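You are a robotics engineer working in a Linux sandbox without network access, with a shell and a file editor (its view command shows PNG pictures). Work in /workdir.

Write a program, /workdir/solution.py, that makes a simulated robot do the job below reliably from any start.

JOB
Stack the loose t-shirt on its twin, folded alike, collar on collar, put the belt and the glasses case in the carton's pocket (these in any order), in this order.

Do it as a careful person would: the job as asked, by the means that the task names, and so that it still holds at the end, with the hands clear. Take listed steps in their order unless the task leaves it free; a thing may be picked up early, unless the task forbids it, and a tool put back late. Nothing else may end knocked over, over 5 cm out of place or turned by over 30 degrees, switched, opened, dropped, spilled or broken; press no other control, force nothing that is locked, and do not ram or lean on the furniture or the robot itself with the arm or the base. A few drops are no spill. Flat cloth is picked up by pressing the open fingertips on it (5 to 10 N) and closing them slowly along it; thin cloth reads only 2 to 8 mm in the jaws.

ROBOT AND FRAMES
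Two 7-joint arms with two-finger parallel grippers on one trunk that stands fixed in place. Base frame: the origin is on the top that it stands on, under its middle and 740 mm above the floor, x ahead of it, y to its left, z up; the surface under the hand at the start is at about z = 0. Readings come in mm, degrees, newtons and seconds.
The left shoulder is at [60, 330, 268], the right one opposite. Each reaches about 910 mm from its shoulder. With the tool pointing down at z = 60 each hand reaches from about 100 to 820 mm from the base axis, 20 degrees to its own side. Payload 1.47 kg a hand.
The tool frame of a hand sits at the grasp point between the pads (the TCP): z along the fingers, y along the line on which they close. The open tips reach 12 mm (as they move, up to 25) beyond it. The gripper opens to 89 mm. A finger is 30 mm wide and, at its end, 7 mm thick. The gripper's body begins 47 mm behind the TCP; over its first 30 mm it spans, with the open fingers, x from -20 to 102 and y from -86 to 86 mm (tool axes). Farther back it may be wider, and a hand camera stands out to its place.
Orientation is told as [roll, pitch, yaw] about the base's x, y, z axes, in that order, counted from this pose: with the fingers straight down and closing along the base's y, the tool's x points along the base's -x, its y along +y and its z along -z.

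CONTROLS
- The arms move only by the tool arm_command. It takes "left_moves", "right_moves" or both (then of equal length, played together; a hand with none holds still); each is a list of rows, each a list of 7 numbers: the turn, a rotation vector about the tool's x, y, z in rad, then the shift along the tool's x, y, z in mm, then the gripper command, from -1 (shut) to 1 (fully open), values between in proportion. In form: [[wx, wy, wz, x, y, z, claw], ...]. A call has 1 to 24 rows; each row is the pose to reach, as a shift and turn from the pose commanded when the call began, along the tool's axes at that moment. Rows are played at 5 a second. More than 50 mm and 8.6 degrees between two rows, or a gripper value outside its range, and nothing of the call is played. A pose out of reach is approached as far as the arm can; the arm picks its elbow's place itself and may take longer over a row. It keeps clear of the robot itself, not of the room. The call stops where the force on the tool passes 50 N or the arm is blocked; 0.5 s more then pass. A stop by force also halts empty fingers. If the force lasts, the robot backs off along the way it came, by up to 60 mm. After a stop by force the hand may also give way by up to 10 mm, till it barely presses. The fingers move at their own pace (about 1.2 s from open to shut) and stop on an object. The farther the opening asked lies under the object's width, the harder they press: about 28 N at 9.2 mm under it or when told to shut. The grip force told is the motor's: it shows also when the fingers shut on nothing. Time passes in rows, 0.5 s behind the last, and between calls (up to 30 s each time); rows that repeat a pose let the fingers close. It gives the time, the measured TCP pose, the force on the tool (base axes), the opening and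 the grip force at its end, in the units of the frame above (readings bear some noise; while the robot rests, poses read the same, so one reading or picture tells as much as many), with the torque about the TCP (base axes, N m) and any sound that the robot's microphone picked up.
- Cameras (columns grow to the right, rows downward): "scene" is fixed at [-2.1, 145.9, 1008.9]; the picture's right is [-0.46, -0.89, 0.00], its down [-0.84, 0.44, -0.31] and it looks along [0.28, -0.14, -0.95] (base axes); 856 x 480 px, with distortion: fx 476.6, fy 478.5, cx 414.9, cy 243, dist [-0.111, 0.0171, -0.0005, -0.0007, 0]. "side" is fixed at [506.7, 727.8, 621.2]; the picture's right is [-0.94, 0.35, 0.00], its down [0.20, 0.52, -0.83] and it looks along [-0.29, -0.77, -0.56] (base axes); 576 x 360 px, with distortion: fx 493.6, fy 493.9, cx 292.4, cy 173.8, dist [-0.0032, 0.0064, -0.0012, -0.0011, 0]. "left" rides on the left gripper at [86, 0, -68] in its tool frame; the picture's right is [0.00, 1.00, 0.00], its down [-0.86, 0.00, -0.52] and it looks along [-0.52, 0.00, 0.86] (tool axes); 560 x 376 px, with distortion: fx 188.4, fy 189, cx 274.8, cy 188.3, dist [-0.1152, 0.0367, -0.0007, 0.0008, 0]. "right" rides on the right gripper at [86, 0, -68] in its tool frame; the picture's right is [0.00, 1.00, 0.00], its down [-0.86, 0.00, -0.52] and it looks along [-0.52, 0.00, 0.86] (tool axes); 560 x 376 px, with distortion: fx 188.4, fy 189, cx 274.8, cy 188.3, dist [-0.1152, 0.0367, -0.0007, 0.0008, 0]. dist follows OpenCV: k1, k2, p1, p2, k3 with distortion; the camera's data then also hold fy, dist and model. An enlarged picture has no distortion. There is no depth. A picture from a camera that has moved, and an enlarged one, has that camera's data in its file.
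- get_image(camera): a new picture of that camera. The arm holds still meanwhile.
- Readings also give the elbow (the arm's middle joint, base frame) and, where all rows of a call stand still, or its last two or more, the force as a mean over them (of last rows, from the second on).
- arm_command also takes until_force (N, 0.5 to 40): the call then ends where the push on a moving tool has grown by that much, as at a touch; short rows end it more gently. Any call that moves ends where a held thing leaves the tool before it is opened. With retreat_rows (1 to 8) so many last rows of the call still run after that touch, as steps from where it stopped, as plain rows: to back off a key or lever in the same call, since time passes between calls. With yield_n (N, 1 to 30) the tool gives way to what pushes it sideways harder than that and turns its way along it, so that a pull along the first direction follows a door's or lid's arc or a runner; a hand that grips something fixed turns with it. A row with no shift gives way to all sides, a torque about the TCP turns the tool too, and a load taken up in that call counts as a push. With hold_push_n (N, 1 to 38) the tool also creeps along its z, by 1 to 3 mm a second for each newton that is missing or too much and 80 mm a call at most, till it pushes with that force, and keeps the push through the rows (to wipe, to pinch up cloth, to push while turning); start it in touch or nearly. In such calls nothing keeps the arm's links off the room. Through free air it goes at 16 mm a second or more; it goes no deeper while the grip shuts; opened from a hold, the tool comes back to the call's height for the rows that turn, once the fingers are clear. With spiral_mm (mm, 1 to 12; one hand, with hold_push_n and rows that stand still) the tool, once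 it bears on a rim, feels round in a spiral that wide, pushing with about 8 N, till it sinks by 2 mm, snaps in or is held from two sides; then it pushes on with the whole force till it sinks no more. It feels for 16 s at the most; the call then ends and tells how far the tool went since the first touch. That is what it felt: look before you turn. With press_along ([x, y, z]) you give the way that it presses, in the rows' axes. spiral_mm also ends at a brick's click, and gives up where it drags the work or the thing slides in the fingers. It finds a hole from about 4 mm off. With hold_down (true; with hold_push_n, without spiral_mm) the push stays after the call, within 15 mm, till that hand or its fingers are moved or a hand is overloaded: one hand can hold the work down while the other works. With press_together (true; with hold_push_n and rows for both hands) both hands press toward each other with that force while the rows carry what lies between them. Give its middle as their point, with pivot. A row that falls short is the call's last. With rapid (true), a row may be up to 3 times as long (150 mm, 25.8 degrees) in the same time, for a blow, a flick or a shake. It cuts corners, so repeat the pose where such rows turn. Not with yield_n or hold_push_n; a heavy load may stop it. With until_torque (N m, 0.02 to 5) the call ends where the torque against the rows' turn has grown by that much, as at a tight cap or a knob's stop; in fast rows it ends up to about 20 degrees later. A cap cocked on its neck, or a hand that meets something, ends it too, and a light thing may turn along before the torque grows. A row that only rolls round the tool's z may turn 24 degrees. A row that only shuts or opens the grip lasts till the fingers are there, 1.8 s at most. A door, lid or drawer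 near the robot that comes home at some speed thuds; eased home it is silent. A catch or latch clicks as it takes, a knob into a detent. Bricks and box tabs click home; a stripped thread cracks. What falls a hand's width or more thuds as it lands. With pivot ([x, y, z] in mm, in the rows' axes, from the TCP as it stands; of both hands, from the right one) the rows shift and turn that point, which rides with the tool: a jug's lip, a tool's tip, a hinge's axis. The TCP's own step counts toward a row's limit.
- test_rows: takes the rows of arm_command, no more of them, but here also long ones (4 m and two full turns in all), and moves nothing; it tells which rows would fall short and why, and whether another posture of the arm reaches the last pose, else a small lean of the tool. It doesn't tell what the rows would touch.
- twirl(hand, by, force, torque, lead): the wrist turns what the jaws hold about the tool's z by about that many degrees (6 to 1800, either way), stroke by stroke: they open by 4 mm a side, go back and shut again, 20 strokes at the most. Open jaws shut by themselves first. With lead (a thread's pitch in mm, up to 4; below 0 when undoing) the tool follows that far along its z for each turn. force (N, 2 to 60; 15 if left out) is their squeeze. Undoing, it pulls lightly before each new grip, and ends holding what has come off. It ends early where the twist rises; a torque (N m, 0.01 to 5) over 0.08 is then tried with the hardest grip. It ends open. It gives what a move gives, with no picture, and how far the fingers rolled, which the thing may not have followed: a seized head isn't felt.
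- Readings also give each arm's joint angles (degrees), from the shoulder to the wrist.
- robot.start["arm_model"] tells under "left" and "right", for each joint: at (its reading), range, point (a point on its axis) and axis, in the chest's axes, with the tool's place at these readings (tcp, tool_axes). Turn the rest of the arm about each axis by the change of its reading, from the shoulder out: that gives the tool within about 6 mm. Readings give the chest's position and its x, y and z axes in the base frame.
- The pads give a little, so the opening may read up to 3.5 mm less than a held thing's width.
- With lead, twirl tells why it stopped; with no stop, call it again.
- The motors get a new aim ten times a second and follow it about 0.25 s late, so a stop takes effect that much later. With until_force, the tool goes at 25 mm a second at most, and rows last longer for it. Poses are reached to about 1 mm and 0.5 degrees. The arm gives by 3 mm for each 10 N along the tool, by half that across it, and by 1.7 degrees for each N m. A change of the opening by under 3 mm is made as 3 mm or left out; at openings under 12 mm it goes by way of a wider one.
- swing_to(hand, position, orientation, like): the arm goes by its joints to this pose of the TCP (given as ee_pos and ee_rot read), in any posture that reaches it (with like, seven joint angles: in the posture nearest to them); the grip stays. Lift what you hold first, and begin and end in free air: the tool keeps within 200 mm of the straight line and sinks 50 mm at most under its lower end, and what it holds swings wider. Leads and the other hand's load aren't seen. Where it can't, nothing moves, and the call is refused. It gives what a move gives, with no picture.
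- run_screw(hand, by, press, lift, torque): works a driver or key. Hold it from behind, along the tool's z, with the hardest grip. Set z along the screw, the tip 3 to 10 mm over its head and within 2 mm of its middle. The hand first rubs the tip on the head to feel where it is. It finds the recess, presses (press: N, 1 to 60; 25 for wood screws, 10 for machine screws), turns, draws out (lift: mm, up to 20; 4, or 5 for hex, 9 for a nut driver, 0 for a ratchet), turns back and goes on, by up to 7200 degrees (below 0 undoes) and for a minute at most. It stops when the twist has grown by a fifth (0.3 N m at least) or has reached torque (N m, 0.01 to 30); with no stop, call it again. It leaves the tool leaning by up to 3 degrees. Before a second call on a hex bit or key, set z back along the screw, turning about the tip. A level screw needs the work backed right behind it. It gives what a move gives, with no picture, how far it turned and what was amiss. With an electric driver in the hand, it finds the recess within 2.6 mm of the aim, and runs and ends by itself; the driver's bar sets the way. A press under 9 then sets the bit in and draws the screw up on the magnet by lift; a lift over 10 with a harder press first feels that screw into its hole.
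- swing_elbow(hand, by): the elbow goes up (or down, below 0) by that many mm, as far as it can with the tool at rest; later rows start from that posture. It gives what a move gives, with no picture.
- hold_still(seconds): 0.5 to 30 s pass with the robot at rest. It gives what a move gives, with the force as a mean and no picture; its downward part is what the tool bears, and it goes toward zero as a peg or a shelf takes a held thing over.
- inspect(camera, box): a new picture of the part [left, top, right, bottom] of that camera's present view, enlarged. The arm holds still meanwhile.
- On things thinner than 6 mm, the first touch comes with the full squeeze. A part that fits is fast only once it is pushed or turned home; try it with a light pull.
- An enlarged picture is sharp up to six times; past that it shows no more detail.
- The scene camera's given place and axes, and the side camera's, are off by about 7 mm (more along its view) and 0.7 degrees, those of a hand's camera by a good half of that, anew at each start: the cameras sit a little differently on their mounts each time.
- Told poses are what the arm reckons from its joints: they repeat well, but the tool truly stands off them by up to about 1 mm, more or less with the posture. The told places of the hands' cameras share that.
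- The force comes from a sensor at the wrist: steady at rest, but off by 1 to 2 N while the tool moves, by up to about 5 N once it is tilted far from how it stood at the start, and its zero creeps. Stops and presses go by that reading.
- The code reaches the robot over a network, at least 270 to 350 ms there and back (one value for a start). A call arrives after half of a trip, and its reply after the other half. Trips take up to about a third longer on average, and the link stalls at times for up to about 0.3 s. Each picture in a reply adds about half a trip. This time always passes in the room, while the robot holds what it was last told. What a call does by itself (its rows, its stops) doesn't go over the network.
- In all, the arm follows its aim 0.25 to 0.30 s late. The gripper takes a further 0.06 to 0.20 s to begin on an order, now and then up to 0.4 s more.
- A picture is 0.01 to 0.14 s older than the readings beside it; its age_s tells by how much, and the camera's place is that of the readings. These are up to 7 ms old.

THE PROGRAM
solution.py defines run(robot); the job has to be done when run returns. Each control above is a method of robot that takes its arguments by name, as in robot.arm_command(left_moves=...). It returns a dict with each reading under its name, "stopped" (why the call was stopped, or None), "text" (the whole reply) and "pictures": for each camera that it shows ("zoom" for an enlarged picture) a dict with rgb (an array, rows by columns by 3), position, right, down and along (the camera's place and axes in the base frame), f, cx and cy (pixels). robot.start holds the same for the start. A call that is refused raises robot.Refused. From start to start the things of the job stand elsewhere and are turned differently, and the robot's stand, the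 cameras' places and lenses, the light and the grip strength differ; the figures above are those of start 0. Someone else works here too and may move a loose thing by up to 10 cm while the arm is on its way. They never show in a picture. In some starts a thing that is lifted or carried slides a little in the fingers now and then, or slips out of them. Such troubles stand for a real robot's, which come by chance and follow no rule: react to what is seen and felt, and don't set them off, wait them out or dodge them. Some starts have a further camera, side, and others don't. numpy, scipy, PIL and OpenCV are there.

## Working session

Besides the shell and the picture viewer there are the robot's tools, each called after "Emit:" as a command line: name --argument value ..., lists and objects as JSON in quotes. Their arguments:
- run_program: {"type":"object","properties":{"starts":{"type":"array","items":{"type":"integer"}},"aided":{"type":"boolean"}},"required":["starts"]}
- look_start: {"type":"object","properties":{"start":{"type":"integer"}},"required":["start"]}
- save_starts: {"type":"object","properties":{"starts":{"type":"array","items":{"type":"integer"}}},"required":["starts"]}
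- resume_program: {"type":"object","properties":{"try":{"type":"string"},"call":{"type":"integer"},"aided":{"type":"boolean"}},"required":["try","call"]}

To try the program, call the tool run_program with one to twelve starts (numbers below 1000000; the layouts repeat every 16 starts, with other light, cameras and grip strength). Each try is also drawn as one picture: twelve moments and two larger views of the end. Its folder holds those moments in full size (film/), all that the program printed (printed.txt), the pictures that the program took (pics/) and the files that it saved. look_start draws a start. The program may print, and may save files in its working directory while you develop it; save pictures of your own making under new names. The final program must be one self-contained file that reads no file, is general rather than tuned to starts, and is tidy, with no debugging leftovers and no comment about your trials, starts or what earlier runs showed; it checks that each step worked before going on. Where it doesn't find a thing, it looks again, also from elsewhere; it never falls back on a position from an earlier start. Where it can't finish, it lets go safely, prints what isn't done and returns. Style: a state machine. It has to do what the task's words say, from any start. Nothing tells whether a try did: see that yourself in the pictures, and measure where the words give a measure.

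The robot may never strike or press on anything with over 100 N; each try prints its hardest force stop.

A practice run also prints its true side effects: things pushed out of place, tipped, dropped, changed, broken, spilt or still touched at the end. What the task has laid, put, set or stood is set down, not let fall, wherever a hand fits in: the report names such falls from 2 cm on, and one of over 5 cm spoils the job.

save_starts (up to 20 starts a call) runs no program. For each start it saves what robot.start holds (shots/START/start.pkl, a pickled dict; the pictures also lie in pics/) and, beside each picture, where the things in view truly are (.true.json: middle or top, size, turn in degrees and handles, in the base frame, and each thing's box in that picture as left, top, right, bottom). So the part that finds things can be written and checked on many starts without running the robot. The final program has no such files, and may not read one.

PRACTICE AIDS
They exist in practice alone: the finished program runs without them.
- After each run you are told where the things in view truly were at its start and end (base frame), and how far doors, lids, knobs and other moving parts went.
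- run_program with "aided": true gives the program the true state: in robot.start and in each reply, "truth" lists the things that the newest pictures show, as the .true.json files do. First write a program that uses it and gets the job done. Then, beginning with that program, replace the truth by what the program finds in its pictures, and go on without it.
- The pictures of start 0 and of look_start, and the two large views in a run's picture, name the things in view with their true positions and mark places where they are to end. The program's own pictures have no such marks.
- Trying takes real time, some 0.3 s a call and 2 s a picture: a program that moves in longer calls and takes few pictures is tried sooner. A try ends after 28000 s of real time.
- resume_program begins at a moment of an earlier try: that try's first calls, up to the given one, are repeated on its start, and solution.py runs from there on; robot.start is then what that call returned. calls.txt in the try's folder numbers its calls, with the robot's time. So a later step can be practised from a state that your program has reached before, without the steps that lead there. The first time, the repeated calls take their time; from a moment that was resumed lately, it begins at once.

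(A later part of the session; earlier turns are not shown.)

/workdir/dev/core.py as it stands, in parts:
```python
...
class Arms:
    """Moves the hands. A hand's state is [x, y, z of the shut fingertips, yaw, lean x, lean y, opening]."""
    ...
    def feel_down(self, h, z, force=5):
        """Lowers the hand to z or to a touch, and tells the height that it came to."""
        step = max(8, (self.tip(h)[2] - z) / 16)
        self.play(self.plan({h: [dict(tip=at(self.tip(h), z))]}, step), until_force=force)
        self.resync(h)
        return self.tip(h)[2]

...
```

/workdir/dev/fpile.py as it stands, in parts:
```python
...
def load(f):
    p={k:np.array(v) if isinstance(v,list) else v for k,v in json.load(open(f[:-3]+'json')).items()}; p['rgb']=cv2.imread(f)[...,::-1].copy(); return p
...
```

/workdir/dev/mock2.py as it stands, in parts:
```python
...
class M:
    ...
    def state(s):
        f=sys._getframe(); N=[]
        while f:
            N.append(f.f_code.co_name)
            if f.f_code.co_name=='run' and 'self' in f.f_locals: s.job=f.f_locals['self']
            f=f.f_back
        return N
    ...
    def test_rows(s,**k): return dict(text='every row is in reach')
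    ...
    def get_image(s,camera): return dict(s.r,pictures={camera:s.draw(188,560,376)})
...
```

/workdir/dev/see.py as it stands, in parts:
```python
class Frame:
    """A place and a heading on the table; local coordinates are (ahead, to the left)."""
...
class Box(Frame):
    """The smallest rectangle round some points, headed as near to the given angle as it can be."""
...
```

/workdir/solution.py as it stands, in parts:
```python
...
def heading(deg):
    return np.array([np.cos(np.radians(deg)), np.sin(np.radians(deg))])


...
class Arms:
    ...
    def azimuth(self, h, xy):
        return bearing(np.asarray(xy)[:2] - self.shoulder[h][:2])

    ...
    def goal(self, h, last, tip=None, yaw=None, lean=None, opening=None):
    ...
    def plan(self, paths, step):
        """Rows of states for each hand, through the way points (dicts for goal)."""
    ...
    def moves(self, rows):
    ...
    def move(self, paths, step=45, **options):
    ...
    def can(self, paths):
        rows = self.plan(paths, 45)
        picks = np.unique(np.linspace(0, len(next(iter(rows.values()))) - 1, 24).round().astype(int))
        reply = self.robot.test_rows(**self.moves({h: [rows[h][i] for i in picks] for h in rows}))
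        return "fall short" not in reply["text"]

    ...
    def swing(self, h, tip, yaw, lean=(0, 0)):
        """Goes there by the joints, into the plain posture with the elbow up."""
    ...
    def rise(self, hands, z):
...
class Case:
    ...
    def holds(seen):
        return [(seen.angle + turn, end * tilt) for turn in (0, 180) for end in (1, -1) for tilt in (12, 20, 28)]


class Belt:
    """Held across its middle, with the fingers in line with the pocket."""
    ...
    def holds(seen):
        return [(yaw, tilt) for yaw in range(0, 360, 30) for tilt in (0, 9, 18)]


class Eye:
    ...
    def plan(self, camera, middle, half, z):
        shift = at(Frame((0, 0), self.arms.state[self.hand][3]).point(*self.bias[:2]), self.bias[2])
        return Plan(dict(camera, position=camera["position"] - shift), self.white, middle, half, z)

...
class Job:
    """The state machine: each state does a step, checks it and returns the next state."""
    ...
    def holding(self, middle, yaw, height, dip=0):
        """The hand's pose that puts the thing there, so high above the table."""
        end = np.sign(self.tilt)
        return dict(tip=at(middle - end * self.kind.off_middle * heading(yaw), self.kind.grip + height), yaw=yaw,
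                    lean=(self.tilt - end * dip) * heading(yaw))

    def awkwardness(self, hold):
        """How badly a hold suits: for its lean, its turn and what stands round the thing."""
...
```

```bash
cd /workdir && sed -n 1,82p dev/job.py && sed -n 150,260p dev/job.py && sed -n 585,800p dev/job.py
```

```text
CARTON = np.array([281.0, 324.0])
RIM = 45.0
POCKET_INSET = 43.0
HALF_BODY = 159.0
POSTS = [(np.array([0.0, 0.0]), 45), (np.array([60.0, 330.0]), 55)]
PARK = {"left": (380, 440, 300), "right": (380, -470, 300)}
LOOKOUTS = [(500, 330), (450, -100), (450, 620), (330, 100)]
CREASE_AT_SLEEVE, CREASE_AT_HEM = 93, 82
SHAPES = [((285, 345), (122e3, 150e3)), ((210, 266), (92e3, 120e3)), ((130, 215), (60e3, 88e3))]
SHORT_HANG = [(560, 340), (635, 320), (635, 265), (505, 145), (395, 55), (305, 13)]
LONG_HANG = [(560, 405), (635, 390), (505, 245), (395, 122), (292, 13)]
SHOULDERS_APART = 132
PRINT_TO_COLLAR = 126
MOST_STEPS, MOST_MISHAPS = 120, 10


class Case:
    """Too wide for the fingers to follow into the pocket: held high near one end, it lands on the other end."""
    name, find = "glasses case", staticmethod(find_case)
    length, width, height = 125, 50, 36
    grip, off_middle, dip, release = 16.5, 35, 12, 38
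    slot, pocket_yaw = 58, 180

    @staticmethod
    def holds(seen):
        return [(seen.angle + turn, end * tilt) for turn in (0, 180) for end in (1, -1) for tilt in (12, 20, 28)]


class Belt:
    """Held across its middle, with the fingers in line with the pocket."""
    name, find = "belt", staticmethod(find_belt)
    length, width, height = 55, 55, 25
    grip, off_middle, dip, release = 5, 0, 0, 8
    slot, pocket_yaw = -70, 90

    @staticmethod
    def holds(seen):
        return [(yaw, tilt) for yaw in range(0, 360, 30) for tilt in (0, 9, 18)]


class Eye:
    """A hand's camera."""

    def __init__(self, arms, hand):
        self.arms, self.hand = arms, hand
        self.lens = arms.robot.start["pictures"][hand]
        self.white = table_colour(self.lens["rgb"])
        self.bias = np.zeros(3)

    @staticmethod
    def pose(spot, yaw=180, lean=15, height=480):
        lean = lean * heading(yaw + 180)
        turn = rotation(yaw, lean)
        return dict(tip=at(spot, height) - turn @ CAMERA_AT + TIP * turn[:, 2], yaw=yaw, lean=lean)

    def go(self, spot, **pose):
        """Takes the camera over a spot, and the other hand out of the way."""
        self.arms.rise(HANDS, 150)
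        paths = {h: [dict(tip=PARK[h], yaw=180, lean=(0, 0))] for h in HANDS if norm(self.arms.tip(h) - PARK[h]) > 20}
        self.arms.move({**paths, self.hand: [dict(self.pose(spot, **pose), opening=88)]})

    def plan(self, camera, middle, half, z):
        shift = at(Frame((0, 0), self.arms.state[self.hand][3]).point(*self.bias[:2]), self.bias[2])
        return Plan(dict(camera, position=camera["position"] - shift), self.white, middle, half, z)

    def wide(self):
        return self.arms.robot.get_image(camera=self.hand)["pictures"][self.hand]

    def close(self, middle, half, z):
        place, turn = self.arms.measured(self.hand)
        right, down, along = CAMERA_AXES @ turn.T
        camera = dict(self.lens, position=place + turn @ CAMERA_AT, right=right, down=down, along=along)
        pixels = project(camera, [at(middle + np.multiply(half, (a, b)), z) for a in (-1, 0, 1) for b in (-1, 0, 1)])
        size = self.lens["rgb"].shape[1::-1]
        box = [int(v) for v in np.clip([pixels.min(0), pixels.max(0)], 0, size).ravel()]
        return self.plan(self.arms.robot.inspect(camera=self.hand, box=box)["pictures"]["zoom"], middle, half, z)


class Shirt(Frame):
    """The loose shirt as it lies, seen from the middle of its far edge."""
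    def shows_hem(self):
        width, stray = self.far_edge()
        return 270 < width < 350 and stray < 30 and self.area > 74000


class Job:
    """The state machine: each state does a step, checks it and returns the next state."""

    def __init__(self, robot):
        self.robot = robot
        self.arms = Arms(robot)
        self.eyes = {h: Eye(self.arms, h) for h in HANDS}
        self.eye = self.eyes["left"]
        self.mishaps = (Trouble, robot.Refused, IndexError, ValueError)
        self.visits = Counter()
        self.carton = self.home = self.twin_place = self.twin_size = self.sail_area = None
        self.low = self.lane = self.line = self.side = None
        self.plan = self.shirt = self.shirt_at = self.kind = self.thing = self.tilt = None
        self.shirt_angle = self.unchanged = self.askew = 0
        self.open_out = self.spread
        self.laid = self.stacked = self.neat = False
        self.stowed = {}

    # Finding things

    def search(self, find, z, spots=LOOKOUTS, **pose):
        for spot in spots:
            self.eye.go(spot, **pose)
            found = find(self.eye.plan(self.eye.wide(), (370, 150), (350, 700), z))
            if found is not None:
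                return found
        raise Trouble("found nothing from any lookout")

    def see_carton(self, **pose):
        """Looks at the carton closely, and for it if it is not where it was."""
        for _ in range(2):
            self.eye.go(self.carton.origin, **pose)
            self.plan = self.eye.close(self.carton.origin, (215, 235), RIM)
            carton = find_carton(self.plan)
            if carton is not None:
                self.carton = carton
                return carton
            self.carton = self.search(find_carton, RIM)
        raise Trouble("the carton is not seen whole")

    def loose_cloth(self, plan):
        for outline in plan.outlines(plan.shirt, 8000):
            if self.carton.gap(outline).max() > 0:
                return outline

    def survey(self):
        self.arms.swing("right", PARK["right"], 180)
        self.arms.swing("left", **self.eye.pose(LOOKOUTS[0]))
        self.eye.white = table_colour(self.eye.wide()["rgb"])
        self.carton = self.search(find_carton, RIM)
        return self.calibrate

    def calibrate(self):
        """Two looks with the hand turned half round show the camera's error, and cancel it."""
        self.eye.bias[:] = 0
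        first, second = self.see_carton(yaw=270), self.see_carton(yaw=90)
        error = Frame((0, 0), 90).local(second.origin - first.origin) / 2
        scale = (first.size + second.size).sum() / (2 * CARTON.sum())
        if norm(error) > 25:
            raise Trouble("the carton moved between two looks")
        self.eye.bias[:] = [*error, (scale - 1) * (480 - RIM)]
        self.home = self.see_carton().origin
        twins = [o for o in self.plan.outlines(self.plan.shirt, 25000) if self.carton.gap(o).max() < 0]
        if not twins:
            raise Trouble("no folded shirt in the carton")
        twin = Box(self.home + (twins[0] - self.home) * (480 - 20) / (480 - RIM))
        self.twin_place, self.twin_size = self.carton.local(twin.origin), twin.size
        self.sail_area = (self.plan.sail & self.plan.within(twins[0])).sum()
        return self.find_room

    def find_room(self):
        """Finds the shirt and the free lane between the carton and whatever stands to its right."""
        heap = self.search(self.loose_cloth, 15, [(450, self.carton.origin[1] - 400), *LOOKOUTS])
        self.shirt_at = heap.mean(0)
        high = self.carton.outline[:, 1].min()
        self.eye.go((480, high - 270), lean=25)
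        picture = self.eye.wide()
        self.arms.wall = find_wall(self.eye.plan(picture, (730, high - 270), (120, 250), 0))
        plan = self.eye.plan(picture, (420, high - 340), (230, 320), 25)
        others = plan.outlines(plan.coloured & (Box(heap).gap(plan.xy) > 20), 1000, join=5, trim=7)
        low = max([high - 600] + [o[:, 1].max() for o in others if o[:, 1].max() < heap[:, 1].min()])
        self.lane = np.clip(0, low + min(265, (high - low) / 2), high - min(265, (high - low) / 2))
        self.low, self.side = max(low, self.lane - 265), 1 if self.lane < -50 else -1
        self.line = min(high - 125, -55) if self.side > 0 else max(low + 150, min(15, high - 270))
        LOG("room", self.arms.wall, low, high, self.lane, self.side, self.line, "bias", self.eye.bias, self.twin_place, self.twin_size)
        return self.read_shirt

    def read_shirt(self):
        """Looks how the shirt lies."""
        for _ in range(2):
            self.eye.go((min(self.shirt_at[0], 480), self.shirt_at[1]))
            self.plan = self.eye.close(self.shirt_at, (290, 320), 4)
            outline = self.loose_cloth(self.plan)
            if outline is not None and self.plan.whole(outline):
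                break
            outline = self.search(self.loose_cloth, 4)
            self.shirt_at = outline.mean(0)
        shirt = Shirt(self.plan, outline, self.shirt_angle)
        self.unchanged = self.unchanged + 1 if self.shirt is not None and shirt.lies_like(self.shirt) else 0
        self.shirt, self.shirt_at = shirt, Box(outline).origin
        LOG("shirt", "x", shirt.origin, shirt.angle, "L", shirt.length, "W", shirt.width, "A", shirt.area, shirt.print_up, shirt.shows_hem(),
            [[int(shirt.edge(b, s)) for s in (1, -1)] for b in (20, shirt.length / 2, shirt.length - 50)])
        for h in HANDS:
            self.arms.straighten(h)
        return self.next_for_shirt()

            self.see_carton()
            self.slide_carton(self.home)
            return self.return_carton
        if not self.stacked:
            return self.take_back if self.laid else self.read_shirt
        return self.check_pocket if self.kind else self.find_thing

    # Filling the pocket

    def find_thing(self):
        self.arms.inner = 118
        self.kind = next(kind for kind in (Case, Belt) if kind not in self.stowed)
        y = self.carton.origin[1]
        spots = [(350, y - 60), (330, y - 260), (330, y + 120), (480, y - 100), (450, y - 450)]
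        self.thing = self.search(self.kind.find, 0.6 * self.kind.height, spots, lean=0)
        return self.approach

    def holding(self, middle, yaw, height, dip=0):
        """The hand's pose that puts the thing there, so high above the table."""
        end = np.sign(self.tilt)
        return dict(tip=at(middle - end * self.kind.off_middle * heading(yaw), self.kind.grip + height), yaw=yaw,
                    lean=(self.tilt - end * dip) * heading(yaw))

    def awkwardness(self, hold):
        """How badly a hold suits: for its lean, its turn and what stands round the thing."""
        yaw, tilt = hold
        hand = Frame(self.thing.origin - np.sign(tilt) * self.kind.off_middle * heading(yaw), yaw)
        body = np.array([hand.point(a - 1.5 * tilt, b) for a in (-20, 20) for b in (-86, 0, 86)]
                        + [hand.point(-102 - 1.5 * tilt, b) for b in (-22, 22)])
        fingers = np.array([hand.point(a, b) for a in (-15, 15) for b in (-52, 52)])
        room = min(*(np.linalg.norm(body - post, axis=1).min() - radius for post, radius in POSTS),
                   self.carton.gap(fingers).min() + 10, 25)
        lean = self.arms.lean("left", at(hand.origin, 10), yaw, tilt * hand.ahead)
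        turn = abs(wrap(yaw - self.arms.azimuth("left", hand.origin) - 180))
        return abs(tilt) / 2 + turn / 15 - room + 20 * norm(lean - tilt * hand.ahead)

    def slot(self):
        """The middle of the longer free stretch of the pocket."""
        for other, place in self.stowed.items():
            end = -1 if place > 0 else 1
            return (place + end * other.length / 2 + end * (CARTON[0] / 2 - 5)) / 2
        return self.kind.slot

    def way_to_pocket(self, yaw):
        """Round the arm's base and along the pocket, as low as the rim and the pile allow."""
        arms, pocket = self.arms, self.pocket()
        base, slot = arms.shoulder["left"][:2], pocket.point(self.slot(), 0)
        gate = pocket.point(-CARTON[0] / 2 - 30, 0)
        yaws = (arms.unwound("left", self.thing.origin, yaw),
                arms.unwound("left", slot, pocket.angle + self.kind.pocket_yaw))
        ends = [(norm(p - base), bearing(p - base), turn) for p, turn in zip((self.thing.origin, gate), yaws)]
        way = [(base + radius * heading(azimuth), turn) for radius, azimuth, turn in np.linspace(*ends, 6)]
        pile = Box([self.twin().point(*(self.twin_size / 2 * (a, b))) for a in (-1, 1) for b in (-1, 1)])
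        near_pile = any(pile.gap(p) < self.kind.length / 2 + 20 for p, _ in way[:-1])
        return [self.holding(p, turn, 90 if near_pile else 60) for p, turn in way] + [self.holding(slot, yaws[1], 60)]

    def approach(self):
        """Finds a hold that the arm can keep all the way, and goes over the thing."""
        arms, xy = self.arms, self.thing.origin
        arms.swing("left", (340, 320, 280), 180)
        outward = heading(arms.azimuth("left", xy))
        for yaw, self.tilt in sorted(self.kind.holds(self.thing), key=self.awkwardness)[:8]:
            hover = [self.holding(arms.shoulder["left"][:2] + 260 * outward, yaw, 170),
                     dict(self.holding(xy, yaw, 100), opening=88)]
            LOG("try", yaw, self.tilt, self.awkwardness((yaw, self.tilt)))
            if arms.can({"left": hover + [self.holding(xy - 10 * outward, yaw, 0)] * 4 + self.way_to_pocket(yaw)}):
                arms.move({"left": hover})
                return self.grasp
        raise Trouble("the %s is out of reach" % self.kind.name)

    def grasp(self):
        arms, kind = self.arms, self.kind
        seen = kind.find(self.eye.close(self.thing.origin, (130, 130), 0.85 * kind.height))
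        if seen is None or norm(seen.origin - self.thing.origin) > 20:
            return self.find_thing
        LOG("hover", seen.origin, seen.angle, seen.size, seen.origin - self.thing.origin)
        self.thing, yaw = seen, arms.state["left"][3]
        if kind is Case:
            yaw += wrap(seen.angle - yaw, 180)
        arms.move({"left": [dict(self.holding(seen.origin, yaw, 40), opening=kind.width + 24)]})
        if arms.feel_down("left", kind.grip) > kind.grip + 5:
            raise Trouble("the fingers met something on the way down")
        arms.go("left", opening=0)
        self.check_grip()
        return self.stow

    def check_grip(self):
        if not 0.6 * self.kind.width < self.arms.opening("left") < self.kind.width + 9:
            raise Trouble("the %s is not in the fingers" % self.kind.name)

    def stow(self):
        arms, kind = self.arms, self.kind
        way = self.way_to_pocket(arms.state["left"][3])
        for leg in way[:1], way[1:-1], way[-1:]:
            arms.move({"left": leg}, 25)
            self.check_grip()
        arms.move({"left": [self.holding(self.pocket().point(self.slot(), 0), way[-1]["yaw"], 60, kind.dip)]})
        z = arms.feel_down("left", kind.release - 2, 4)
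        LOG("set down at", z - kind.release)
        if kind.release + 5 < z < kind.release + 25:
            z = arms.feel_down("left", kind.release, 10)
            LOG("then at", z - kind.release)
        if z > kind.release + 18:
            arms.move({"left": way[::-1]}, 25)
            raise Trouble("the %s does not go into the pocket" % kind.name)
        arms.let_go(["left"], arms.opening("left") + 7, 150)
        return self.check_pocket

    def check_pocket(self):
        self.see_carton()
        self.stowed = {}
        for kind in (Case, Belt):
            seen = kind.find(self.plan)
            if seen is not None:
                along, across = self.pocket().local(seen.origin)
                LOG(kind.name, along, across, seen.size, seen.angle)
                if abs(along) < (CARTON[0] - kind.length) / 2 + 5 and abs(across) < 22:
                    self.stowed[kind] = along
        return None if len(self.stowed) == 2 else self.find_thing

    # Trouble

    def put_cloth_down(self):
        """If the shirt is in the air, one hand lets go and the other trails it back onto the table."""
        arms = self.arms
        for h, other in HANDS, HANDS[::-1]:
            if arms.holds_cloth(h) and arms.tip(h)[2] > 100:
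                arms.go(other, opening=44)
                self.park(other)
                arms.resync(h)
                self.trail(h)

    def park(self, h):
        arms = self.arms
        if arms.state[h][6] < 1:
            if arms.opening(h) > 0.9:
                with suppress(Trouble, self.robot.Refused):
                    arms.feel_down(h, 8)
            arms.let_go([h], min(arms.opening(h) + 8, 88) if arms.opening(h) > 20 else 40, 60)
        arms.rise([h], 170)
        if norm(arms.tip(h) - PARK[h]) > 20:
            arms.swing(h, PARK[h], 180)

    def clear_hands(self):
        """Sets down whatever is held, lets go and takes both hands out of the way."""
        steps = [(self.arms.rejoin, h) for h in HANDS]
        if self.shirt is not None and not self.laid:
            steps += [(self.put_cloth_down,)] * 2
        for step, *arguments in steps + [(self.park, h) for h in HANDS * 2]:
            with suppress(Trouble, self.robot.Refused):
                step(*arguments)

    def recover(self):
        self.clear_hands()
        if self.lane is None:
            return self.survey
        if self.laid and not self.stacked:
            return self.check_stack
        return self.return_carton

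    def finish(self):
        """Leaves the hands clear and the carton in its place, and tells what is not done."""
        self.clear_hands()
        if self.home is not None and norm(self.carton.origin - self.home) > 15:
            with suppress(*self.mishaps):
                self.see_carton()
                self.slide_carton(self.home)
            self.clear_hands()
        if not self.neat:
            print("Not done: the t-shirt is not stacked neatly on its twin.")
        for kind in (Case, Belt):
            if kind not in self.stowed:
                print("Not done: the %s is not in the pocket." % kind.name)

    def run(self):
        state = self.survey
        for _ in range(MOST_STEPS):
            if state is None or self.visits["recover"] > MOST_MISHAPS:
                break
            LOG("==", state.__name__)
            self.visits[state.__name__] += 1
            try:
                state = state()
            except self.mishaps as mishap:
                print("%s: %s" % (state.__name__, mishap))
                LOG("TROUBLE", repr(mishap))
                state = self.recover
        LOG("== finish")
        self.finish()
```

```bash
cd /workdir && cat dev/core.py
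```

```text
from collections import Counter
from contextlib import suppress

import cv2
import numpy as np
from scipy.spatial.transform import Rotation

HANDS = ("left", "right")
SIDE = {"left": 1, "right": -1}
DOWN = np.diag([-1.0, 1.0, -1.0])
TIP = 25.0
GRIPPER = np.array([[102, 22, -72], [102, -22, -72], [102, 22, -115], [102, -22, -115],
                    [20, 70, -75], [20, -70, -75], [-20, 70, -75], [-20, -70, -75]])
WRIST_BEHIND, WRIST_RADIUS = 290, 58
CAMERA_AT = np.array([86.0, 0.0, -68.0])
CAMERA_AXES = np.array([[0, 1, 0], [-0.857, 0, -0.515], [-0.515, 0, 0.857]])


class Trouble(Exception):
    """A step did not go as planned."""


def heading(deg):
    return np.array([np.cos(np.radians(deg)), np.sin(np.radians(deg))])


def bearing(v):
    return float(np.degrees(np.arctan2(v[1], v[0])))


def wrap(deg, period=360):
    return (deg + period / 2) % period - period / 2


def norm(v):
    return float(np.linalg.norm(v))


def at(xy, z):
    return np.array([xy[0], xy[1], z], float)


def rotation(yaw, lean):
    tilt = Rotation.from_rotvec([lean[1], -lean[0], 0], degrees=True)
    return (tilt * Rotation.from_euler("z", yaw, degrees=True)).as_matrix() @ DOWN


def turn_between(a, b):
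    return float(np.degrees(np.arccos(np.clip((np.trace(a.T @ b) - 1) / 2, -1, 1))))


def bulk(turn):
    """How far the gripper and the wrist stand out beyond the fingertips, along the base's x."""
    return max((GRIPPER @ turn[0]).max(), WRIST_RADIUS - WRIST_BEHIND * turn[0, 2])


class Arms:
    """Moves the hands. A hand's state is [x, y, z of the shut fingertips, yaw, lean x, lean y, opening]."""

    def __init__(self, robot):
        self.robot = robot
        self.reply = robot.start
        self.shoulder = {h: np.array([60.0, 330.0 * SIDE[h], 268.0]) for h in HANDS}
        self.aim, self.state = {}, {}
        self.inner, self.wall = 165.0, np.inf
        for h in HANDS:
            opening = self.opening(h)
            self.state[h] = np.array([0, 0, 0, 0, 0, 0, opening if opening > 15 else 0.0])
            self.resync(h)

    def opening(self, h):
        return self.reply[h + "_opening"]

    def force(self, h):
        return np.array(self.reply[h + "_contact_force"], float)

    def tension(self):
        """How hard what hangs between the two hands pulls each of them inward."""
        return (self.force("right")[1] - self.force("left")[1]) / 2

    def measured(self, h):
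        turn = Rotation.from_euler("xyz", self.reply[h + "_ee_rot"], degrees=True)
        return np.array(self.reply[h + "_ee_pos"], float), turn.as_matrix() @ DOWN

    def tip(self, h):
        return self.state[h][:3].copy()

    def azimuth(self, h, xy):
        return bearing(np.asarray(xy)[:2] - self.shoulder[h][:2])

    def unwound(self, h, xy, yaw):
        """The yaw counted so that the wrist gets there without passing its end stop."""
        back = self.azimuth(h, xy) + 180 * SIDE[h]
        return back + wrap(yaw - back)

    def lean(self, h, tip, yaw, wish=(0, 0)):
        """The lean nearest to the wished one that keeps the wrist in reach and the hand off the wall."""
        wish, outward = np.asarray(wish, float), heading(self.azimuth(h, tip))
        aside = wish - (wish @ outward) * outward
        length = 272 * np.cos(np.radians(norm(aside)))
        t = np.radians(np.arange(-40, 60.1, 0.25))
        flat = norm(tip[:2] - self.shoulder[h][:2]) - length * np.sin(t) - 76 * np.cos(t)
        span = np.hypot(np.hypot(flat, 272 * np.sin(np.radians(norm(aside)))),
                        tip[2] + length * np.cos(t) - 76 * np.sin(t) - self.shoulder[h][2])
        miss = np.maximum(span - 628, 0) + np.maximum(self.inner - flat, 0)
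        lean = aside + np.degrees(t[np.argmin(miss + np.abs(t - np.radians(wish @ outward)))]) * outward
        while lean[0] < 45 and tip[0] + bulk(rotation(yaw, lean)) > self.wall - 8:
            lean[0] += 0.5
        return lean

    def pose(self, h, state):
        turn = rotation(state[3], self.lean(h, state[:3], state[3], state[4:6]))
        return state[:3] - TIP * turn[:, 2], turn

    def resync(self, h):
        place, turn = self.aim[h] = self.measured(h)
        tip, z = place + TIP * turn[:, 2], turn[:, 2]
        lean = np.degrees(np.arccos(np.clip(-z[2], -1, 1))) * heading(bearing(z))
        upright = rotation(0, lean).T @ turn
        self.state[h][:6] = [*tip, self.unwound(h, tip, -bearing(upright[:, 0])), *lean]

    def rejoin(self, h):
        """A stop may leave the hand leaning as its state cannot tell; this turns it back about its tips."""
        *row, claw = self.moves({h: [self.state[h]]})[h + "_moves"][0]
        count = int(max(norm(row[:3]) / 0.05, norm(row[3:]) / 10))
        if count:
            rows = [[v * (i + 1) / count for v in row] + [claw] for i in range(count)]
            self.reply = self.robot.arm_command(**{h + "_moves": rows})
            self.resync(h)

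    def grip_pose(self, h, xy, closing):
        """Yaw and lean for a pinch: near the wished line of closing, with both fingertips equally low."""
        outward = self.azimuth(h, xy) + 180
        options = [(abs(off) + 2 * abs(tilt) + 0.02 * abs(wrap(yaw - outward)), yaw, tilt)
                   for off in range(-90, 90, 6) for yaw in (closing + 90 + off, closing - 90 + off)
                   for tilt in range(-56, 17, 4) if abs(wrap(yaw - outward)) < 150]
        for _, yaw, tilt in sorted(options):
            wish = tilt * heading(yaw)
            if all(norm(self.lean(h, at(xy + shift * heading(yaw + 90), 0), yaw, wish) - wish) < 0.4
                   for shift in (-12, 12)):
                return yaw, wish
        raise Trouble("a place is out of the %s hand's reach" % h)

    def goal(self, h, last, tip=None, yaw=None, lean=None, opening=None):
        state = last.copy()
        if tip is not None:
            state[:3] = tip
        if yaw is not None:
            state[3] = self.unwound(h, state[:2], yaw)
        if lean is not None:
            state[4:6] = lean
        if opening is not None:
            state[6] = opening
        return state

    def plan(self, paths, step):
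        """Rows of states for each hand, through the way points (dicts for goal)."""
        now = {h: self.state[h] for h in paths}
        rows = {h: [] for h in paths}
        for points in zip(*paths.values()):
            then = {h: self.goal(h, now[h], **p) for h, p in zip(paths, points)}
            count = max(1, *(int(np.ceil(max(norm((then[h] - now[h])[:3]) / step,
                                             norm((then[h] - now[h])[3:6]) / 8))) for h in paths))
            while True:
                leg = {h: np.linspace(now[h], then[h], count + 1) for h in paths}
                if all(self.smooth(h, leg[h]) for h in paths):
                    break
                count += 1
            for h in paths:
                rows[h] += list(leg[h][1:])
            now = then
        return rows

    def smooth(self, h, states):
        poses = [self.pose(h, s) for s in states]
        return all(norm(b[0] - a[0]) < 48 and turn_between(a[1], b[1]) < 8.2 for a, b in zip(poses, poses[1:]))

    def moves(self, rows):
        moves = {}
        for h, states in rows.items():
            origin, axes = self.aim[h]
            moves[h + "_moves"] = []
            for state in states:
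                place, turn = self.pose(h, state)
                row = [*Rotation.from_matrix(axes.T @ turn).as_rotvec(), *(axes.T @ (place - origin)),
                       np.clip(state[6] / 44.4 - 1, -1, 1)]
                moves[h + "_moves"].append([float(v) for v in row])
        return moves

    def play(self, rows, **options):
        self.reply = self.robot.arm_command(**self.moves(rows), **options)
        for h, states in rows.items():
            self.state[h] = states[-1].copy()
            self.aim[h] = self.pose(h, states[-1])

    def arrived(self, h):
        place, turn = self.measured(h)
        slack = 1 if "out of reach" in self.reply["text"] else 2
        return norm(place - self.aim[h][0]) < 9 * slack and turn_between(turn, self.aim[h][1]) < 4 * slack

    def move(self, paths, step=45, **options):
        rows = self.plan(paths, step)
        count = len(next(iter(rows.values())))
        for part in np.array_split(np.arange(count), -(-count // 24)):
            self.play({h: [rows[h][i] for i in part] for h in rows}, **options)
            if self.reply["stopped"] or not all(self.arrived(h) for h in rows):
                for h in rows:
                    self.resync(h)
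                raise Trouble("a move ended early (%s)" % (self.reply["stopped"] or "out of reach"))

    def go(self, h, tip=None, step=45, **rest):
        self.move({h: [dict(tip=tip, **rest)]}, step)

    def can(self, paths):
        rows = self.plan(paths, 45)
        picks = np.unique(np.linspace(0, len(next(iter(rows.values()))) - 1, 24).round().astype(int))
        reply = self.robot.test_rows(**self.moves({h: [rows[h][i] for i in picks] for h in rows}))
        return "fall short" not in reply["text"]

    def feel_down(self, h, z, force=5):
        """Lowers the hand to z or to a touch, and tells the height that it came to."""
        step = max(8, (self.tip(h)[2] - z) / 16)
        self.play(self.plan({h: [dict(tip=at(self.tip(h), z))]}, step), until_force=force)
        self.resync(h)
        return self.tip(h)[2]

    def swing(self, h, tip, yaw, lean=(0, 0)):
        """Goes there by the joints, into the plain posture with the elbow up."""
        state = self.goal(h, self.state[h], tip, yaw, lean)
        place, turn = self.pose(h, state)
        azimuth = SIDE[h] * self.azimuth(h, tip)
        like = [-azimuth, 0, 0, 100, 0, 80, SIDE[h] * float(state[3]) - azimuth - 180]
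        angles = Rotation.from_matrix(turn @ DOWN).as_euler("xyz", degrees=True)
        self.reply = self.robot.swing_to(hand=h, position=place.tolist(), orientation=angles.tolist(), like=like)
        self.state[h], self.aim[h] = state, (place, turn)
        if self.reply["stopped"] or not self.arrived(h):
            self.resync(h)
            raise Trouble("a swing ended early")

    def rise(self, hands, z):
        for _ in range(3):
            hands = [h for h in hands if self.tip(h)[2] < z - 5]
            if not hands:
                return
            with suppress(Trouble):
                self.move({h: [dict(tip=at(self.tip(h), z))] for h in hands})
        raise Trouble("a hand cannot rise")

    def straighten(self, h):
        """Brings an arm whose elbow has wandered back to the plain posture."""
        angles = self.reply[h + "_joint angles"]
        if abs(angles[2]) > 50 or abs(angles[4]) > 70:
            self.swing(h, self.tip(h), self.state[h][3], self.state[h][4:6])

    def holds_cloth(self, h, least=0.9):
        return self.state[h][6] < 1 and self.opening(h) > least

    def pinch(self, grips, opening, push=7, top=3, least=0.9):
        """Pinches up cloth. grips: hand -> (place, yaw, lean, side of the finger that stays put or None)."""
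        for wider in (0, 8, 16):
            self.pinch_once(grips, opening + wider, push + wider / 8, top)
            grips = {h: grip for h, grip in grips.items() if not self.holds_cloth(h, least if wider < 16 else 0.9)}
            if not grips:
                return
            self.let_go(grips, opening, 30)
        raise Trouble("the fingers caught no cloth")

    def pinch_once(self, grips, opening, push, top):
        start = {h: at(xy + 9 * np.sin(np.radians(lean)), top + 6 + 9 * np.sin(np.radians(norm(lean))))
                 for h, (xy, yaw, lean, still) in grips.items()}
        self.move({h: [dict(tip=at(start[h], np.clip(self.tip(h)[2], top + 52, 115)), yaw=grips[h][1],
                            lean=grips[h][2], opening=opening), dict(tip=at(start[h], top + 52))] for h in grips})
        self.move({h: [dict(tip=start[h])] for h in grips}, 12, until_force=15)
        rows = {}
        for h, (xy, yaw, lean, still) in grips.items():
            across = heading(yaw + 90)
            shift = 0 * across if still is None else across * np.sign(across @ still) * opening / 2
            parts = [0, 0, 0, 0, 0, 0.17, 0.33, 0.5, 0.67, 0.83, 1, 1, 1]
            rows[h] = [self.goal(h, self.state[h], start[h] + at(shift * p + across * 0.3 * (i % 2), 0),
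                                 opening=opening * (1 - p)) for i, p in enumerate(parts)]
        self.play(rows, hold_push_n=push)
        if self.reply["stopped"]:
            for h in grips:
                self.resync(h)
            self.let_go(grips, opening, 30)
            return
        for h in grips:
            place, turn = self.aim[h]
            sunk = (self.measured(h)[0] - place - 0.8 * self.force(h)) @ turn[:, 2]
            self.aim[h] = (place + sunk * turn[:, 2], turn)
            self.state[h][:3] += sunk * turn[:, 2]

    def carry(self, paths, step=45):
        self.move(paths, step)
        if not all(self.holds_cloth(h) for h in paths):
            raise Trouble("the cloth slipped out")

    def let_go(self, hands, opening=26, rise=70):
        self.move({h: [dict(opening=opening)] * 2 for h in hands})
        self.move({h: [dict(tip=self.tip(h) + [0, 0, up]) for up in (20, rise)] for h in hands})

    def slide_off(self, hands, way, opening, run, up):
        """Opens the hands and draws them off the way that the cloth is to lie."""
        self.move({h: [dict(opening=opening), dict(tip=self.tip(h) + at(way * run, up)),
                       dict(tip=self.tip(h) + at(way * (run + 14), 80))] for h in hands}, 20)


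def project(camera, points):
    p = np.atleast_2d(points) - camera["position"]
    depth = np.maximum(p @ camera["along"], 1e-3)
    x, y = p @ camera["right"] / depth, p @ camera["down"] / depth
    if "dist" in camera:
        k1, k2, p1, p2, k3 = camera["dist"]
        r = np.minimum(x * x + y * y, 3.0)
        x, y = x * k + 2 * p1 * x * y + p2 * (r + 2 * x * x), y * k + p1 * (r + 2 * y * y) + 2 * p2 * x * y
    return np.stack([camera["f"] * x + camera["cx"], camera.get("fy", camera["f"]) * y + camera["cy"]], -1)
```

```bash
cd /workdir && ls runs/035_start1020 && sed -n 128,175p runs/035_start1020/calls.txt | cut -c1-260; cat dev/exp.py | head -40; cat dev/build.sh; cat dev/dbg.py | head -60
```

```text
calls.txt
film
film.png
pics
printed.txt
solution.py
128 296.8 s arm_command
129 298.3 s arm_command
130 302.1 s arm_command
131 304.9 s arm_command
132 306.2 s arm_command
133 308.9 s arm_command
134 310.1 s arm_command
135 311.8 s arm_command
136 313.8 s arm_command
137 314.1 s inspect
138 316.4 s arm_command
139 316.7 s get_image
140 318.6 s swing_to
141 318.9 s test_rows
142 322.8 s arm_command
143 323.1 s inspect
144 324.7 s arm_command
145 325.8 s arm_command
146 327.2 s arm_command
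147 330.5 s swing_to
148 332.6 s arm_command
149 333.8 s arm_command
150 335.1 s swing_to
151 337.9 s arm_command
152 338.2 s inspect
153 340.4 s arm_command
154 340.7 s get_image
155 342.7 s swing_to
156 343.0 s test_rows
157 346.8 s arm_command
158 347.1 s inspect
159 348.9 s arm_command
160 350.7 s arm_command
161 352.1 s arm_command
162 355.5 s swing_to
163 358.3 s arm_command
164 358.6 s inspect
165 361.4 s arm_command
166 361.7 s get_image
167 363.8 s swing_to
168 364.1 s test_rows
169 368.1 s arm_command
170 368.4 s inspect
171 370.8 s arm_command
172 371.9 s arm_command
173 373.3 s arm_command
174 375.9 s swing_to
175 378.7 s arm_command

def unit(v): v=np.array(v,float); return v/np.linalg.norm(v)
class Top:
    def __init__(s,cam,x0,x1,y0,y1,z=3):
        s.o=np.array([x0,y0],float)
        X,Y=np.meshgrid(np.arange(x0,x1),np.arange(y0,y1),indexing='ij')
        u=project(cam,np.stack([X.ravel(),Y.ravel(),np.full(X.size,z)],-1)).astype(np.float32).reshape(*X.shape,2)
        im=cv2.remap(cam['rgb'],u[...,0],u[...,1],cv2.INTER_LINEAR).astype(np.float32)
        im=cv2.GaussianBlur(im,(0,0),1)
        sat=(im.max(-1)-im.min(-1))/(im.max(-1)+1)
        g=im[(sat<.25)&(im.min(-1)>45)]
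        s.im=im/np.median(g,0)
    def yellow(s):
        r,g,b=s.im.transpose(2,0,1)
        return ((g-b)/(g+b+.02)>.33)&(r>g)&(r<2*g)
    def outline(s,near):
        m=cv2.morphologyEx(s.yellow().astype(np.uint8),cv2.MORPH_OPEN,np.ones((3,3)))
        cs=[c[:,0,::-1]+s.o for c in cv2.findContours(m,cv2.RETR_EXTERNAL,cv2.CHAIN_APPROX_NONE)[0] if cv2.contourArea(c)>4000]
        return min(cs,key=lambda c:np.linalg.norm(c.mean(0)-near))
def zoom(A,cam,c,rx,ry,z0=0,z1=0,tag=''):
    k=dict(A.robot.start['pictures'][cam])
    if cam in HANDS:
        p,R=A.measured(cam); ax=CAMERA_AXES@R.T; k.update(position=p+R@CAMERA_AT,right=ax[0],down=ax[1],along=ax[2])
    u=project(k,np.array([[c[0]+a*rx,c[1]+b*ry,z] for a in(-1,1) for b in(-1,1) for z in(z0,z1)],float)); H,W=k['rgb'].shape[:2]
    A.robot.tag=tag
    return A.robot.inspect(camera=cam,box=[int(v) for v in(max(0,u[:,0].min()),max(0,u[:,1].min()),min(W,u[:,0].max()),min(H,u[:,1].max()))])['pictures']['zoom']
def view(A,c,tag,r=280,h='right',height=500,z=3):
    o='left' if h=='right' else 'right'
    R=rotation(180,(15,0)); tip=at(c,height)-R@CAMERA_AT+TIP*R[:,2]
    A.move({h:[dict(tip=tip,yaw=180,lean=(15,0),opening=89)],o:[dict(tip=[380,np.clip(c[1]+SIDE[o]*400,-430,500) if h=='right' else -400,250],lean=(0,0))]})
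    cam=zoom(A,h,c,r,r,z,z,tag)
    return Top(cam,int(c[0])-300,int(c[0])+300,int(c[1])-300,int(c[1])+290,z).outline(c)
def stretch(A,c,z,u,d,dmax):
    while d<dmax and (A.force('right')-A.force('left'))[:2]@u<1.2:
        d+=8; A.move({h:[dict(tip=at(c+SIDE[h]*d*u,z))] for h in HANDS})
    return d-3
def lay1(A,xend=305):
    T=A.robot.truth
    oc=np.array(T['yellow t-shirt']['own_corners'])[:,:2]
    B,a=oc[2],oc[3]
cd /workdir; cat dev/core.py dev/see.py dev/job.py dev/dbg2.py dev/var.py > solution.py; python3 -m pyflakes solution.py 2>/dev/null || python3 -c "import solution"

import time, pickle, os, sys
def LOG(*a):
    with open('log.txt','a') as f: print(*[np.round(x,1).tolist() if isinstance(x,(np.ndarray,np.floating,float)) else x for x in a],file=f)
def startno(): return int(os.getcwd().split('start')[-1].split('_')[0])
class Spy:
    """logs all calls, saves pictures"""
    def __init__(s,robot):
        s.r=robot; s.start=robot.start; s.Refused=robot.Refused; s.truth={}; s.n=0; s.last=robot.start; s.tag=''
        s.see(robot.start)
        if 'left' not in s.start['pictures'] or 'scene' not in s.start['pictures']:
            d=pickle.load(open('/workdir/shots/%d/start.pkl'%(startno()%16),'rb'))
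            s.start['pictures']=dict(d['pictures']); s.start['arm_model']=d['arm_model']
            if startno()>15: s.start['pictures']['scene']=robot.get_image(camera='scene')['pictures']['scene']; s.n+=1
            if 'left_ee_pos' not in s.start:
                s.start.update({k:v for k,v in robot.hold_still(seconds=.5).items() if k!='pictures'}); s.n+=1
    def see(s,r):
        for t in r.get('truth') or []: s.truth[t['name']]=t
    def __getattr__(s,name):
        def call(**kw):
            t0=time.time(); r=getattr(s.r,name)(**kw); s.n+=1; s.see(r)
            if name in('get_image','inspect'):
                p=dict(next(iter(r['pictures'].values()))); p['truth']=r.get('truth'); p['state']={k:v for k,v in s.last.items() if k not in('pictures','text','truth','arm_model')}; p['cam']=kw['camera']
                f='p%03d%s'%(s.n,s.tag); pickle.dump(p,open(f+'.pkl','wb'))
                LOG(s.n,name,kw['camera'],f,*[[np.array(t[k]).astype(int).tolist() for k in('own_corners','neck','corners','top_z')]+[t['lies_open']] for t in r.get('truth') or [] if 'neck' in t])
            elif name=='test_rows': LOG(s.n,name,r['text'][:300])
            else:
                s.last=r
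                hs=[h for h in HANDS if h+'_moves' in kw or kw.get('hand')==h]
                extra=[l[:170] for l in r['text'].split('\n') if not l.startswith(('left_','right_','chest','time')) and 'joints allow' not in l]
                LOG(s.n,'push' if 'hold_push_n' in kw else name[:5],'t=%.1f w=%.0f'%(r['time_s'],time.time()-t0),*[f"{h[0]}{np.round(r[h+'_ee_pos']).astype(int).tolist()} F{r[h+'_contact_force']} o{r[h+'_opening']} j{np.round(r[h+'_joint angles']).astype(int).tolist()}".replace(', ',',') for h in hs],*extra)
            return r
        return call
def run(robot):
    try: main(Spy(robot))
    except Exception as e:
        import traceback; LOG(traceback.format_exc()); print('EXC',repr(e))
```

```bash
cd /workdir && cat dev/core.py dev/see.py > /tmp/diag.py && cat >> /tmp/diag.py <<'EOF'

def run(robot):
    print(robot.start["text"])
    arms = Arms(robot)
    arms.inner = 118
    print(arms.state)
    print("picture"); robot.get_image(camera="scene")
    for i in range(3):
        z = arms.feel_down("left", 5)
        print("z", z); print(arms.reply["text"])
        robot.get_image(camera="scene")
        robot.get_image(camera="left")
        if z < 10: break
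EOF
cp /tmp/diag.py solution.py; python3 -c "import solution"
```

```text
(no output)
```

Emit:
resume_program --try "035_start1020" --call 144

```text
start 1020: the program ran to its end; ended at 331 s after 10 calls; force stops 0; side effects: none; picture: runs/036_start1020/film.png
truly, at the start (base frame, mm): yellow t-shirt middle [532.0, -78.0, 30.0], its own corners (two of the hem, then the upper outer ends) [[502.0, -101.0, 8.0], [529.0, -97.0, 1.0], [607.0, -148.0, 1.0], [482.0, 14.0, 1.0]], the middle of its top edge [568.0, -43.0, 1.0], 21% lying open; belt middle [89.0, 180.0, 13.0], turned -5.0 degrees; carton's pocket top [514.0, 114.0, 4.0], turned -90.0 degrees; glasses case middle [231.0, 212.0, 18.0], turned 170.0 degrees; folded yellow t-shirt middle [511.0, 276.0, 14.0], turned -90.0 degrees; scrap tray middle [378.0, 517.0, 20.0], turned -90.0 degrees; returns carton middle [514.0, 233.0, 23.0], turned -90.0 degrees; blue roller middle [398.0, 654.0, 40.0], turned -90.0 degrees; blue roller middle [398.0, 706.0, 40.0], turned -90.0 degrees; blue roller middle [398.0, 758.0, 40.0], turned -90.0 degrees; thumb nut middle [485.0, 785.0, 70.0], turned -90.0 degrees
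truly, at the end (base frame, mm): yellow t-shirt middle [505.0, 277.0, 37.0], its own corners (two of the hem, then the upper outer ends) [[588.0, 288.0, 38.0], [580.0, 242.0, 35.0], [527.0, 246.0, 42.0], [542.0, 326.0, 40.0]], the middle of its top edge [622.0, 281.0, 26.0], 28% lying open; belt middle [89.0, 180.0, 13.0], turned -5.0 degrees; carton's pocket top [514.0, 114.0, 4.0], turned -90.0 degrees; glasses case middle [573.0, 114.0, 22.0], turned -90.0 degrees; little bottle middle [324.0, -497.0, 39.0], turned -45.0 degrees; little bottle middle [456.0, -501.0, 39.0], turned -120.0 degrees; soap middle [390.0, -525.0, 28.0], turned -82.0 degrees; nail brush middle [324.0, -565.0, 35.0], turned -96.0 degrees; little bottle middle [456.0, -565.0, 39.0], turned -95.0 degrees; soap middle [390.0, -605.0, 28.0], turned -96.0 degrees; little bottle middle [456.0, -629.0, 39.0], turned -70.0 degrees; gift box middle [338.0, -565.0, 17.0], turned 0.0 degrees; returns carton middle [514.0, 233.0, 23.0], turned -90.0 degrees; folded yellow t-shirt middle [512.0, 276.0, 14.0], turned -90.0 degrees
ft_opening: 79.6
left_grip_force: 0.1
left_joint angles: [64.7, -50.5, 25.0, 180.7, 20.6, 58.6, -22.9]
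left_elbow: [-44.1, 498.0, 491.2]
left hand out of reach, approached as far as the arm can: row 1 (row 1: the arm would meet the robot's body; short by 6.0 mm and 0.0 degrees)
right_ee_pos: [379.9, -469.6, 332.1]
right_ee_rot: [-0.2, 0.0, 179.7]
right_contact_force: [0.5, 0.3, 0.0]
right_moment: [-0.03, 0.09, 0.0]
right_opening: 0.0
right_grip_force: 15.7
right_joint angles: [-37.2, -25.7, 10.6, 124.0, 4.8, 81.4, -28.1]
right_elbow: [2.1, -274.0, 554.1]
left joints allow a turn about the tool's z of: [150.0, 0.0]
chest position: [-0.0, 0.1, 268.0]
chest axes: [[1.0, 0.0, 0.0], [0.0, 1.0, 0.0], [0.0, 0.0, 1.0]]
z 44.52864466650054
time_s: 328.2
left_ee_pos: [88.6, 177.2, 69.2]
left_ee_rot: [0.1, -9.3, 90.0]
left_contact_force: [0.0, -0.1, 0.1]
left_moment: [0.0, 0.0, -0.01]
left_opening: 79.6
left_grip_force: 0.1
left_joint angles: [64.8, -50.6, 25.0, 180.6, 20.6, 58.6, -22.9]
left_elbow: [-44.1, 498.0, 491.2]
left hand out of reach, approached as far as the arm can: row 1 (row 1: the arm would meet the robot's body; short by 8.0 mm and 0.0 degrees)
right_ee_pos: [379.9, -469.6, 332.1]
right_ee_rot: [-0.2, 0.0, 179.7]
right_contact_force: [0.4, 0.1, -0.1]
right_moment: [-0.02, 0.05, 0.0]
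right_opening: 0.0
right_grip_force: 15.6
right_joint angles: [-37.2, -25.7, 10.6, 124.0, 4.8, 81.4, -28.1]
right_elbow: [2.1, -274.0, 554.1]
left joints allow a turn about the tool's z of: [150.0, 0.0]
chest position: [-0.0, 0.1, 268.0]
chest axes: [[1.0, 0.0, 0.0], [0.0, 1.0, 0.0], [0.0, 0.0, 1.0]]
z 44.52864466650054
time_s: 330.1
left_ee_pos: [88.6, 177.2, 69.2]
left_ee_rot: [0.1, -9.3, 90.0]
left_contact_force: [0.2, 0.0, 0.1]
left_moment: [-0.02, 0.03, 0.0]
left_opening: 79.6
left_grip_force: 0.0
left_joint angles: [64.8, -50.6, 25.0, 180.6, 20.6, 58.6, -22.9]
left_elbow: [-44.1, 498.0, 491.2]
left hand out of reach, approached as far as the arm can: row 1 (row 1: the arm would meet the robot's body; short by 8.0 mm and 0.0 degrees)
right_ee_pos: [379.9, -469.6, 332.1]
right_ee_rot: [-0.2, 0.0, 179.7]
right_contact_force: [0.6, 0.0, -0.3]
right_moment: [0.0, 0.11, 0.01]
right_opening: 0.0
right_grip_force: 15.8
right_joint angles: [-37.2, -25.7, 10.6, 124.0, 4.8, 81.4, -28.1]
right_elbow: [2.1, -274.0, 554.1]
left joints allow a turn about the tool's z of: [150.0, 0.0]
chest position: [-0.0, 0.1, 268.0]
chest axes: [[1.0, 0.0, 0.0], [0.0, 1.0, 0.0], [0.0, 0.0, 1.0]]
```

```bash
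cd /workdir && cp dev/final_035.py /tmp/diag.py && cat >> /tmp/diag.py <<'EOF'

import pickle
def run(robot):
    d = pickle.load(open('/workdir/shots/12/start.pkl','rb'))
    robot.start['pictures'] = dict(d['pictures'])
    job = Job(robot); arms = job.arms; arms.inner = 118
    job.kind = Belt
    job.carton = Box([(514 + a * 140.5, 233 + b * 162) for a in (-1, 1) for b in (-1, 1)])
    job.carton = Frame((514, 233), 0)
    b = Box(np.array([(514 + a * 140.5, 233 + b * 162) for a in (-1, 1) for b in (-1, 1)], float))
    job.carton = b
    job.thing = Frame((89, 180), 0)
    print(arms.state['left'], arms.reply['left_joint angles'])
    for hold in sorted(Belt.holds(job.thing), key=job.awkwardness)[:14]:
        print(hold, round(job.awkwardness(hold), 1))
    yaw = arms.state['left'][3]
    for job.tilt in (0, 9, 18):
        rows = arms.plan({'left': [job.holding((89, 180), yaw, 40)]}, 45)['left']
        rows = rows + list(np.linspace(rows[-1], arms.goal('left', rows[-1], **job.holding((89, 180), yaw, 0)), 6)[1:])
        print(job.tilt, robot.test_rows(**arms.moves({'left': rows}))['text'][:400])
    xy = np.array([89., 180.])
    outward = heading(arms.azimuth('left', xy))
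    for yaw, job.tilt in sorted(Belt.holds(job.thing), key=job.awkwardness)[:7]:
        try:
            arms.rise(['left'], 150)
            arms.swing('left', (340, 320, 280), 180)
            hover = [job.holding(arms.shoulder["left"][:2] + 260 * outward, yaw, 170), dict(job.holding(xy, yaw, 100), opening=88)]
            ok = arms.can({'left': hover + [job.holding(xy - 10 * outward, yaw, 0)] * 4})
            arms.move({'left': hover})
            ok2 = arms.can({'left': [job.holding(xy, yaw, h) for h in (40, 30, 20, 10, 0)]})
            arms.move({'left': [dict(job.holding(xy, yaw, 40), opening=79)]})
            z = arms.feel_down('left', 5)
            print(yaw, job.tilt, ok, ok2, round(z), arms.reply['left_joint angles'], arms.reply['left_ee_rot'], [l for l in arms.reply['text'].split('\n') if 'reach' in l])
        except Trouble as t:
            print(yaw, job.tilt, t, arms.reply['text'][:600])
EOF
cp /tmp/diag.py solution.py; python3 -c "import solution"; grep -n "class Box" -A32 dev/see.py
```

```text
17:class Box(Frame):
18-    """The smallest rectangle round some points, headed as near to the given angle as it can be."""
19-
20-    def __init__(self, points, angle=0):
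21-        tilt = cv2.minAreaRect(np.asarray(points, np.float32))[2]
22-        super().__init__((0, 0), angle + wrap(tilt - angle, 90))
23-        local = self.local(points)
24-        self.origin = self.point(*(local.min(0) + local.max(0)) / 2)
25-        self.size = np.ptp(local, axis=0)
26-        self.outline = points
27-
28-    def gap(self, points):
29-        """How far points lie outside of the rectangle; below 0 inside."""
30-        over = np.abs(self.local(points)) - self.size / 2
31-        return np.linalg.norm(np.maximum(over, 0), axis=-1) + np.minimum(over.max(-1), 0)
32-
33-
34-def area(outline):
35-    return cv2.contourArea(outline.astype(np.float32))
36-
37-
38-def disc(size):
39-    return cv2.getStructuringElement(cv2.MORPH_ELLIPSE, (size, size))
40-
41-
42-def grown(mask, size):
43-    return cv2.dilate(mask.astype(np.uint8), disc(size)) > 0
44-
45-
46-def table_colour(rgb):
47-    rgb = cv2.GaussianBlur(rgb.astype(np.float32), (0, 0), 1).reshape(-1, 3)
48-    pale = rgb[(np.ptp(rgb, axis=1) < 0.3 * rgb.max(1)) & (rgb.max(1) < 250)]
49-    return np.median(pale[pale.sum(1) >= np.median(pale.sum(1))], axis=0)
```

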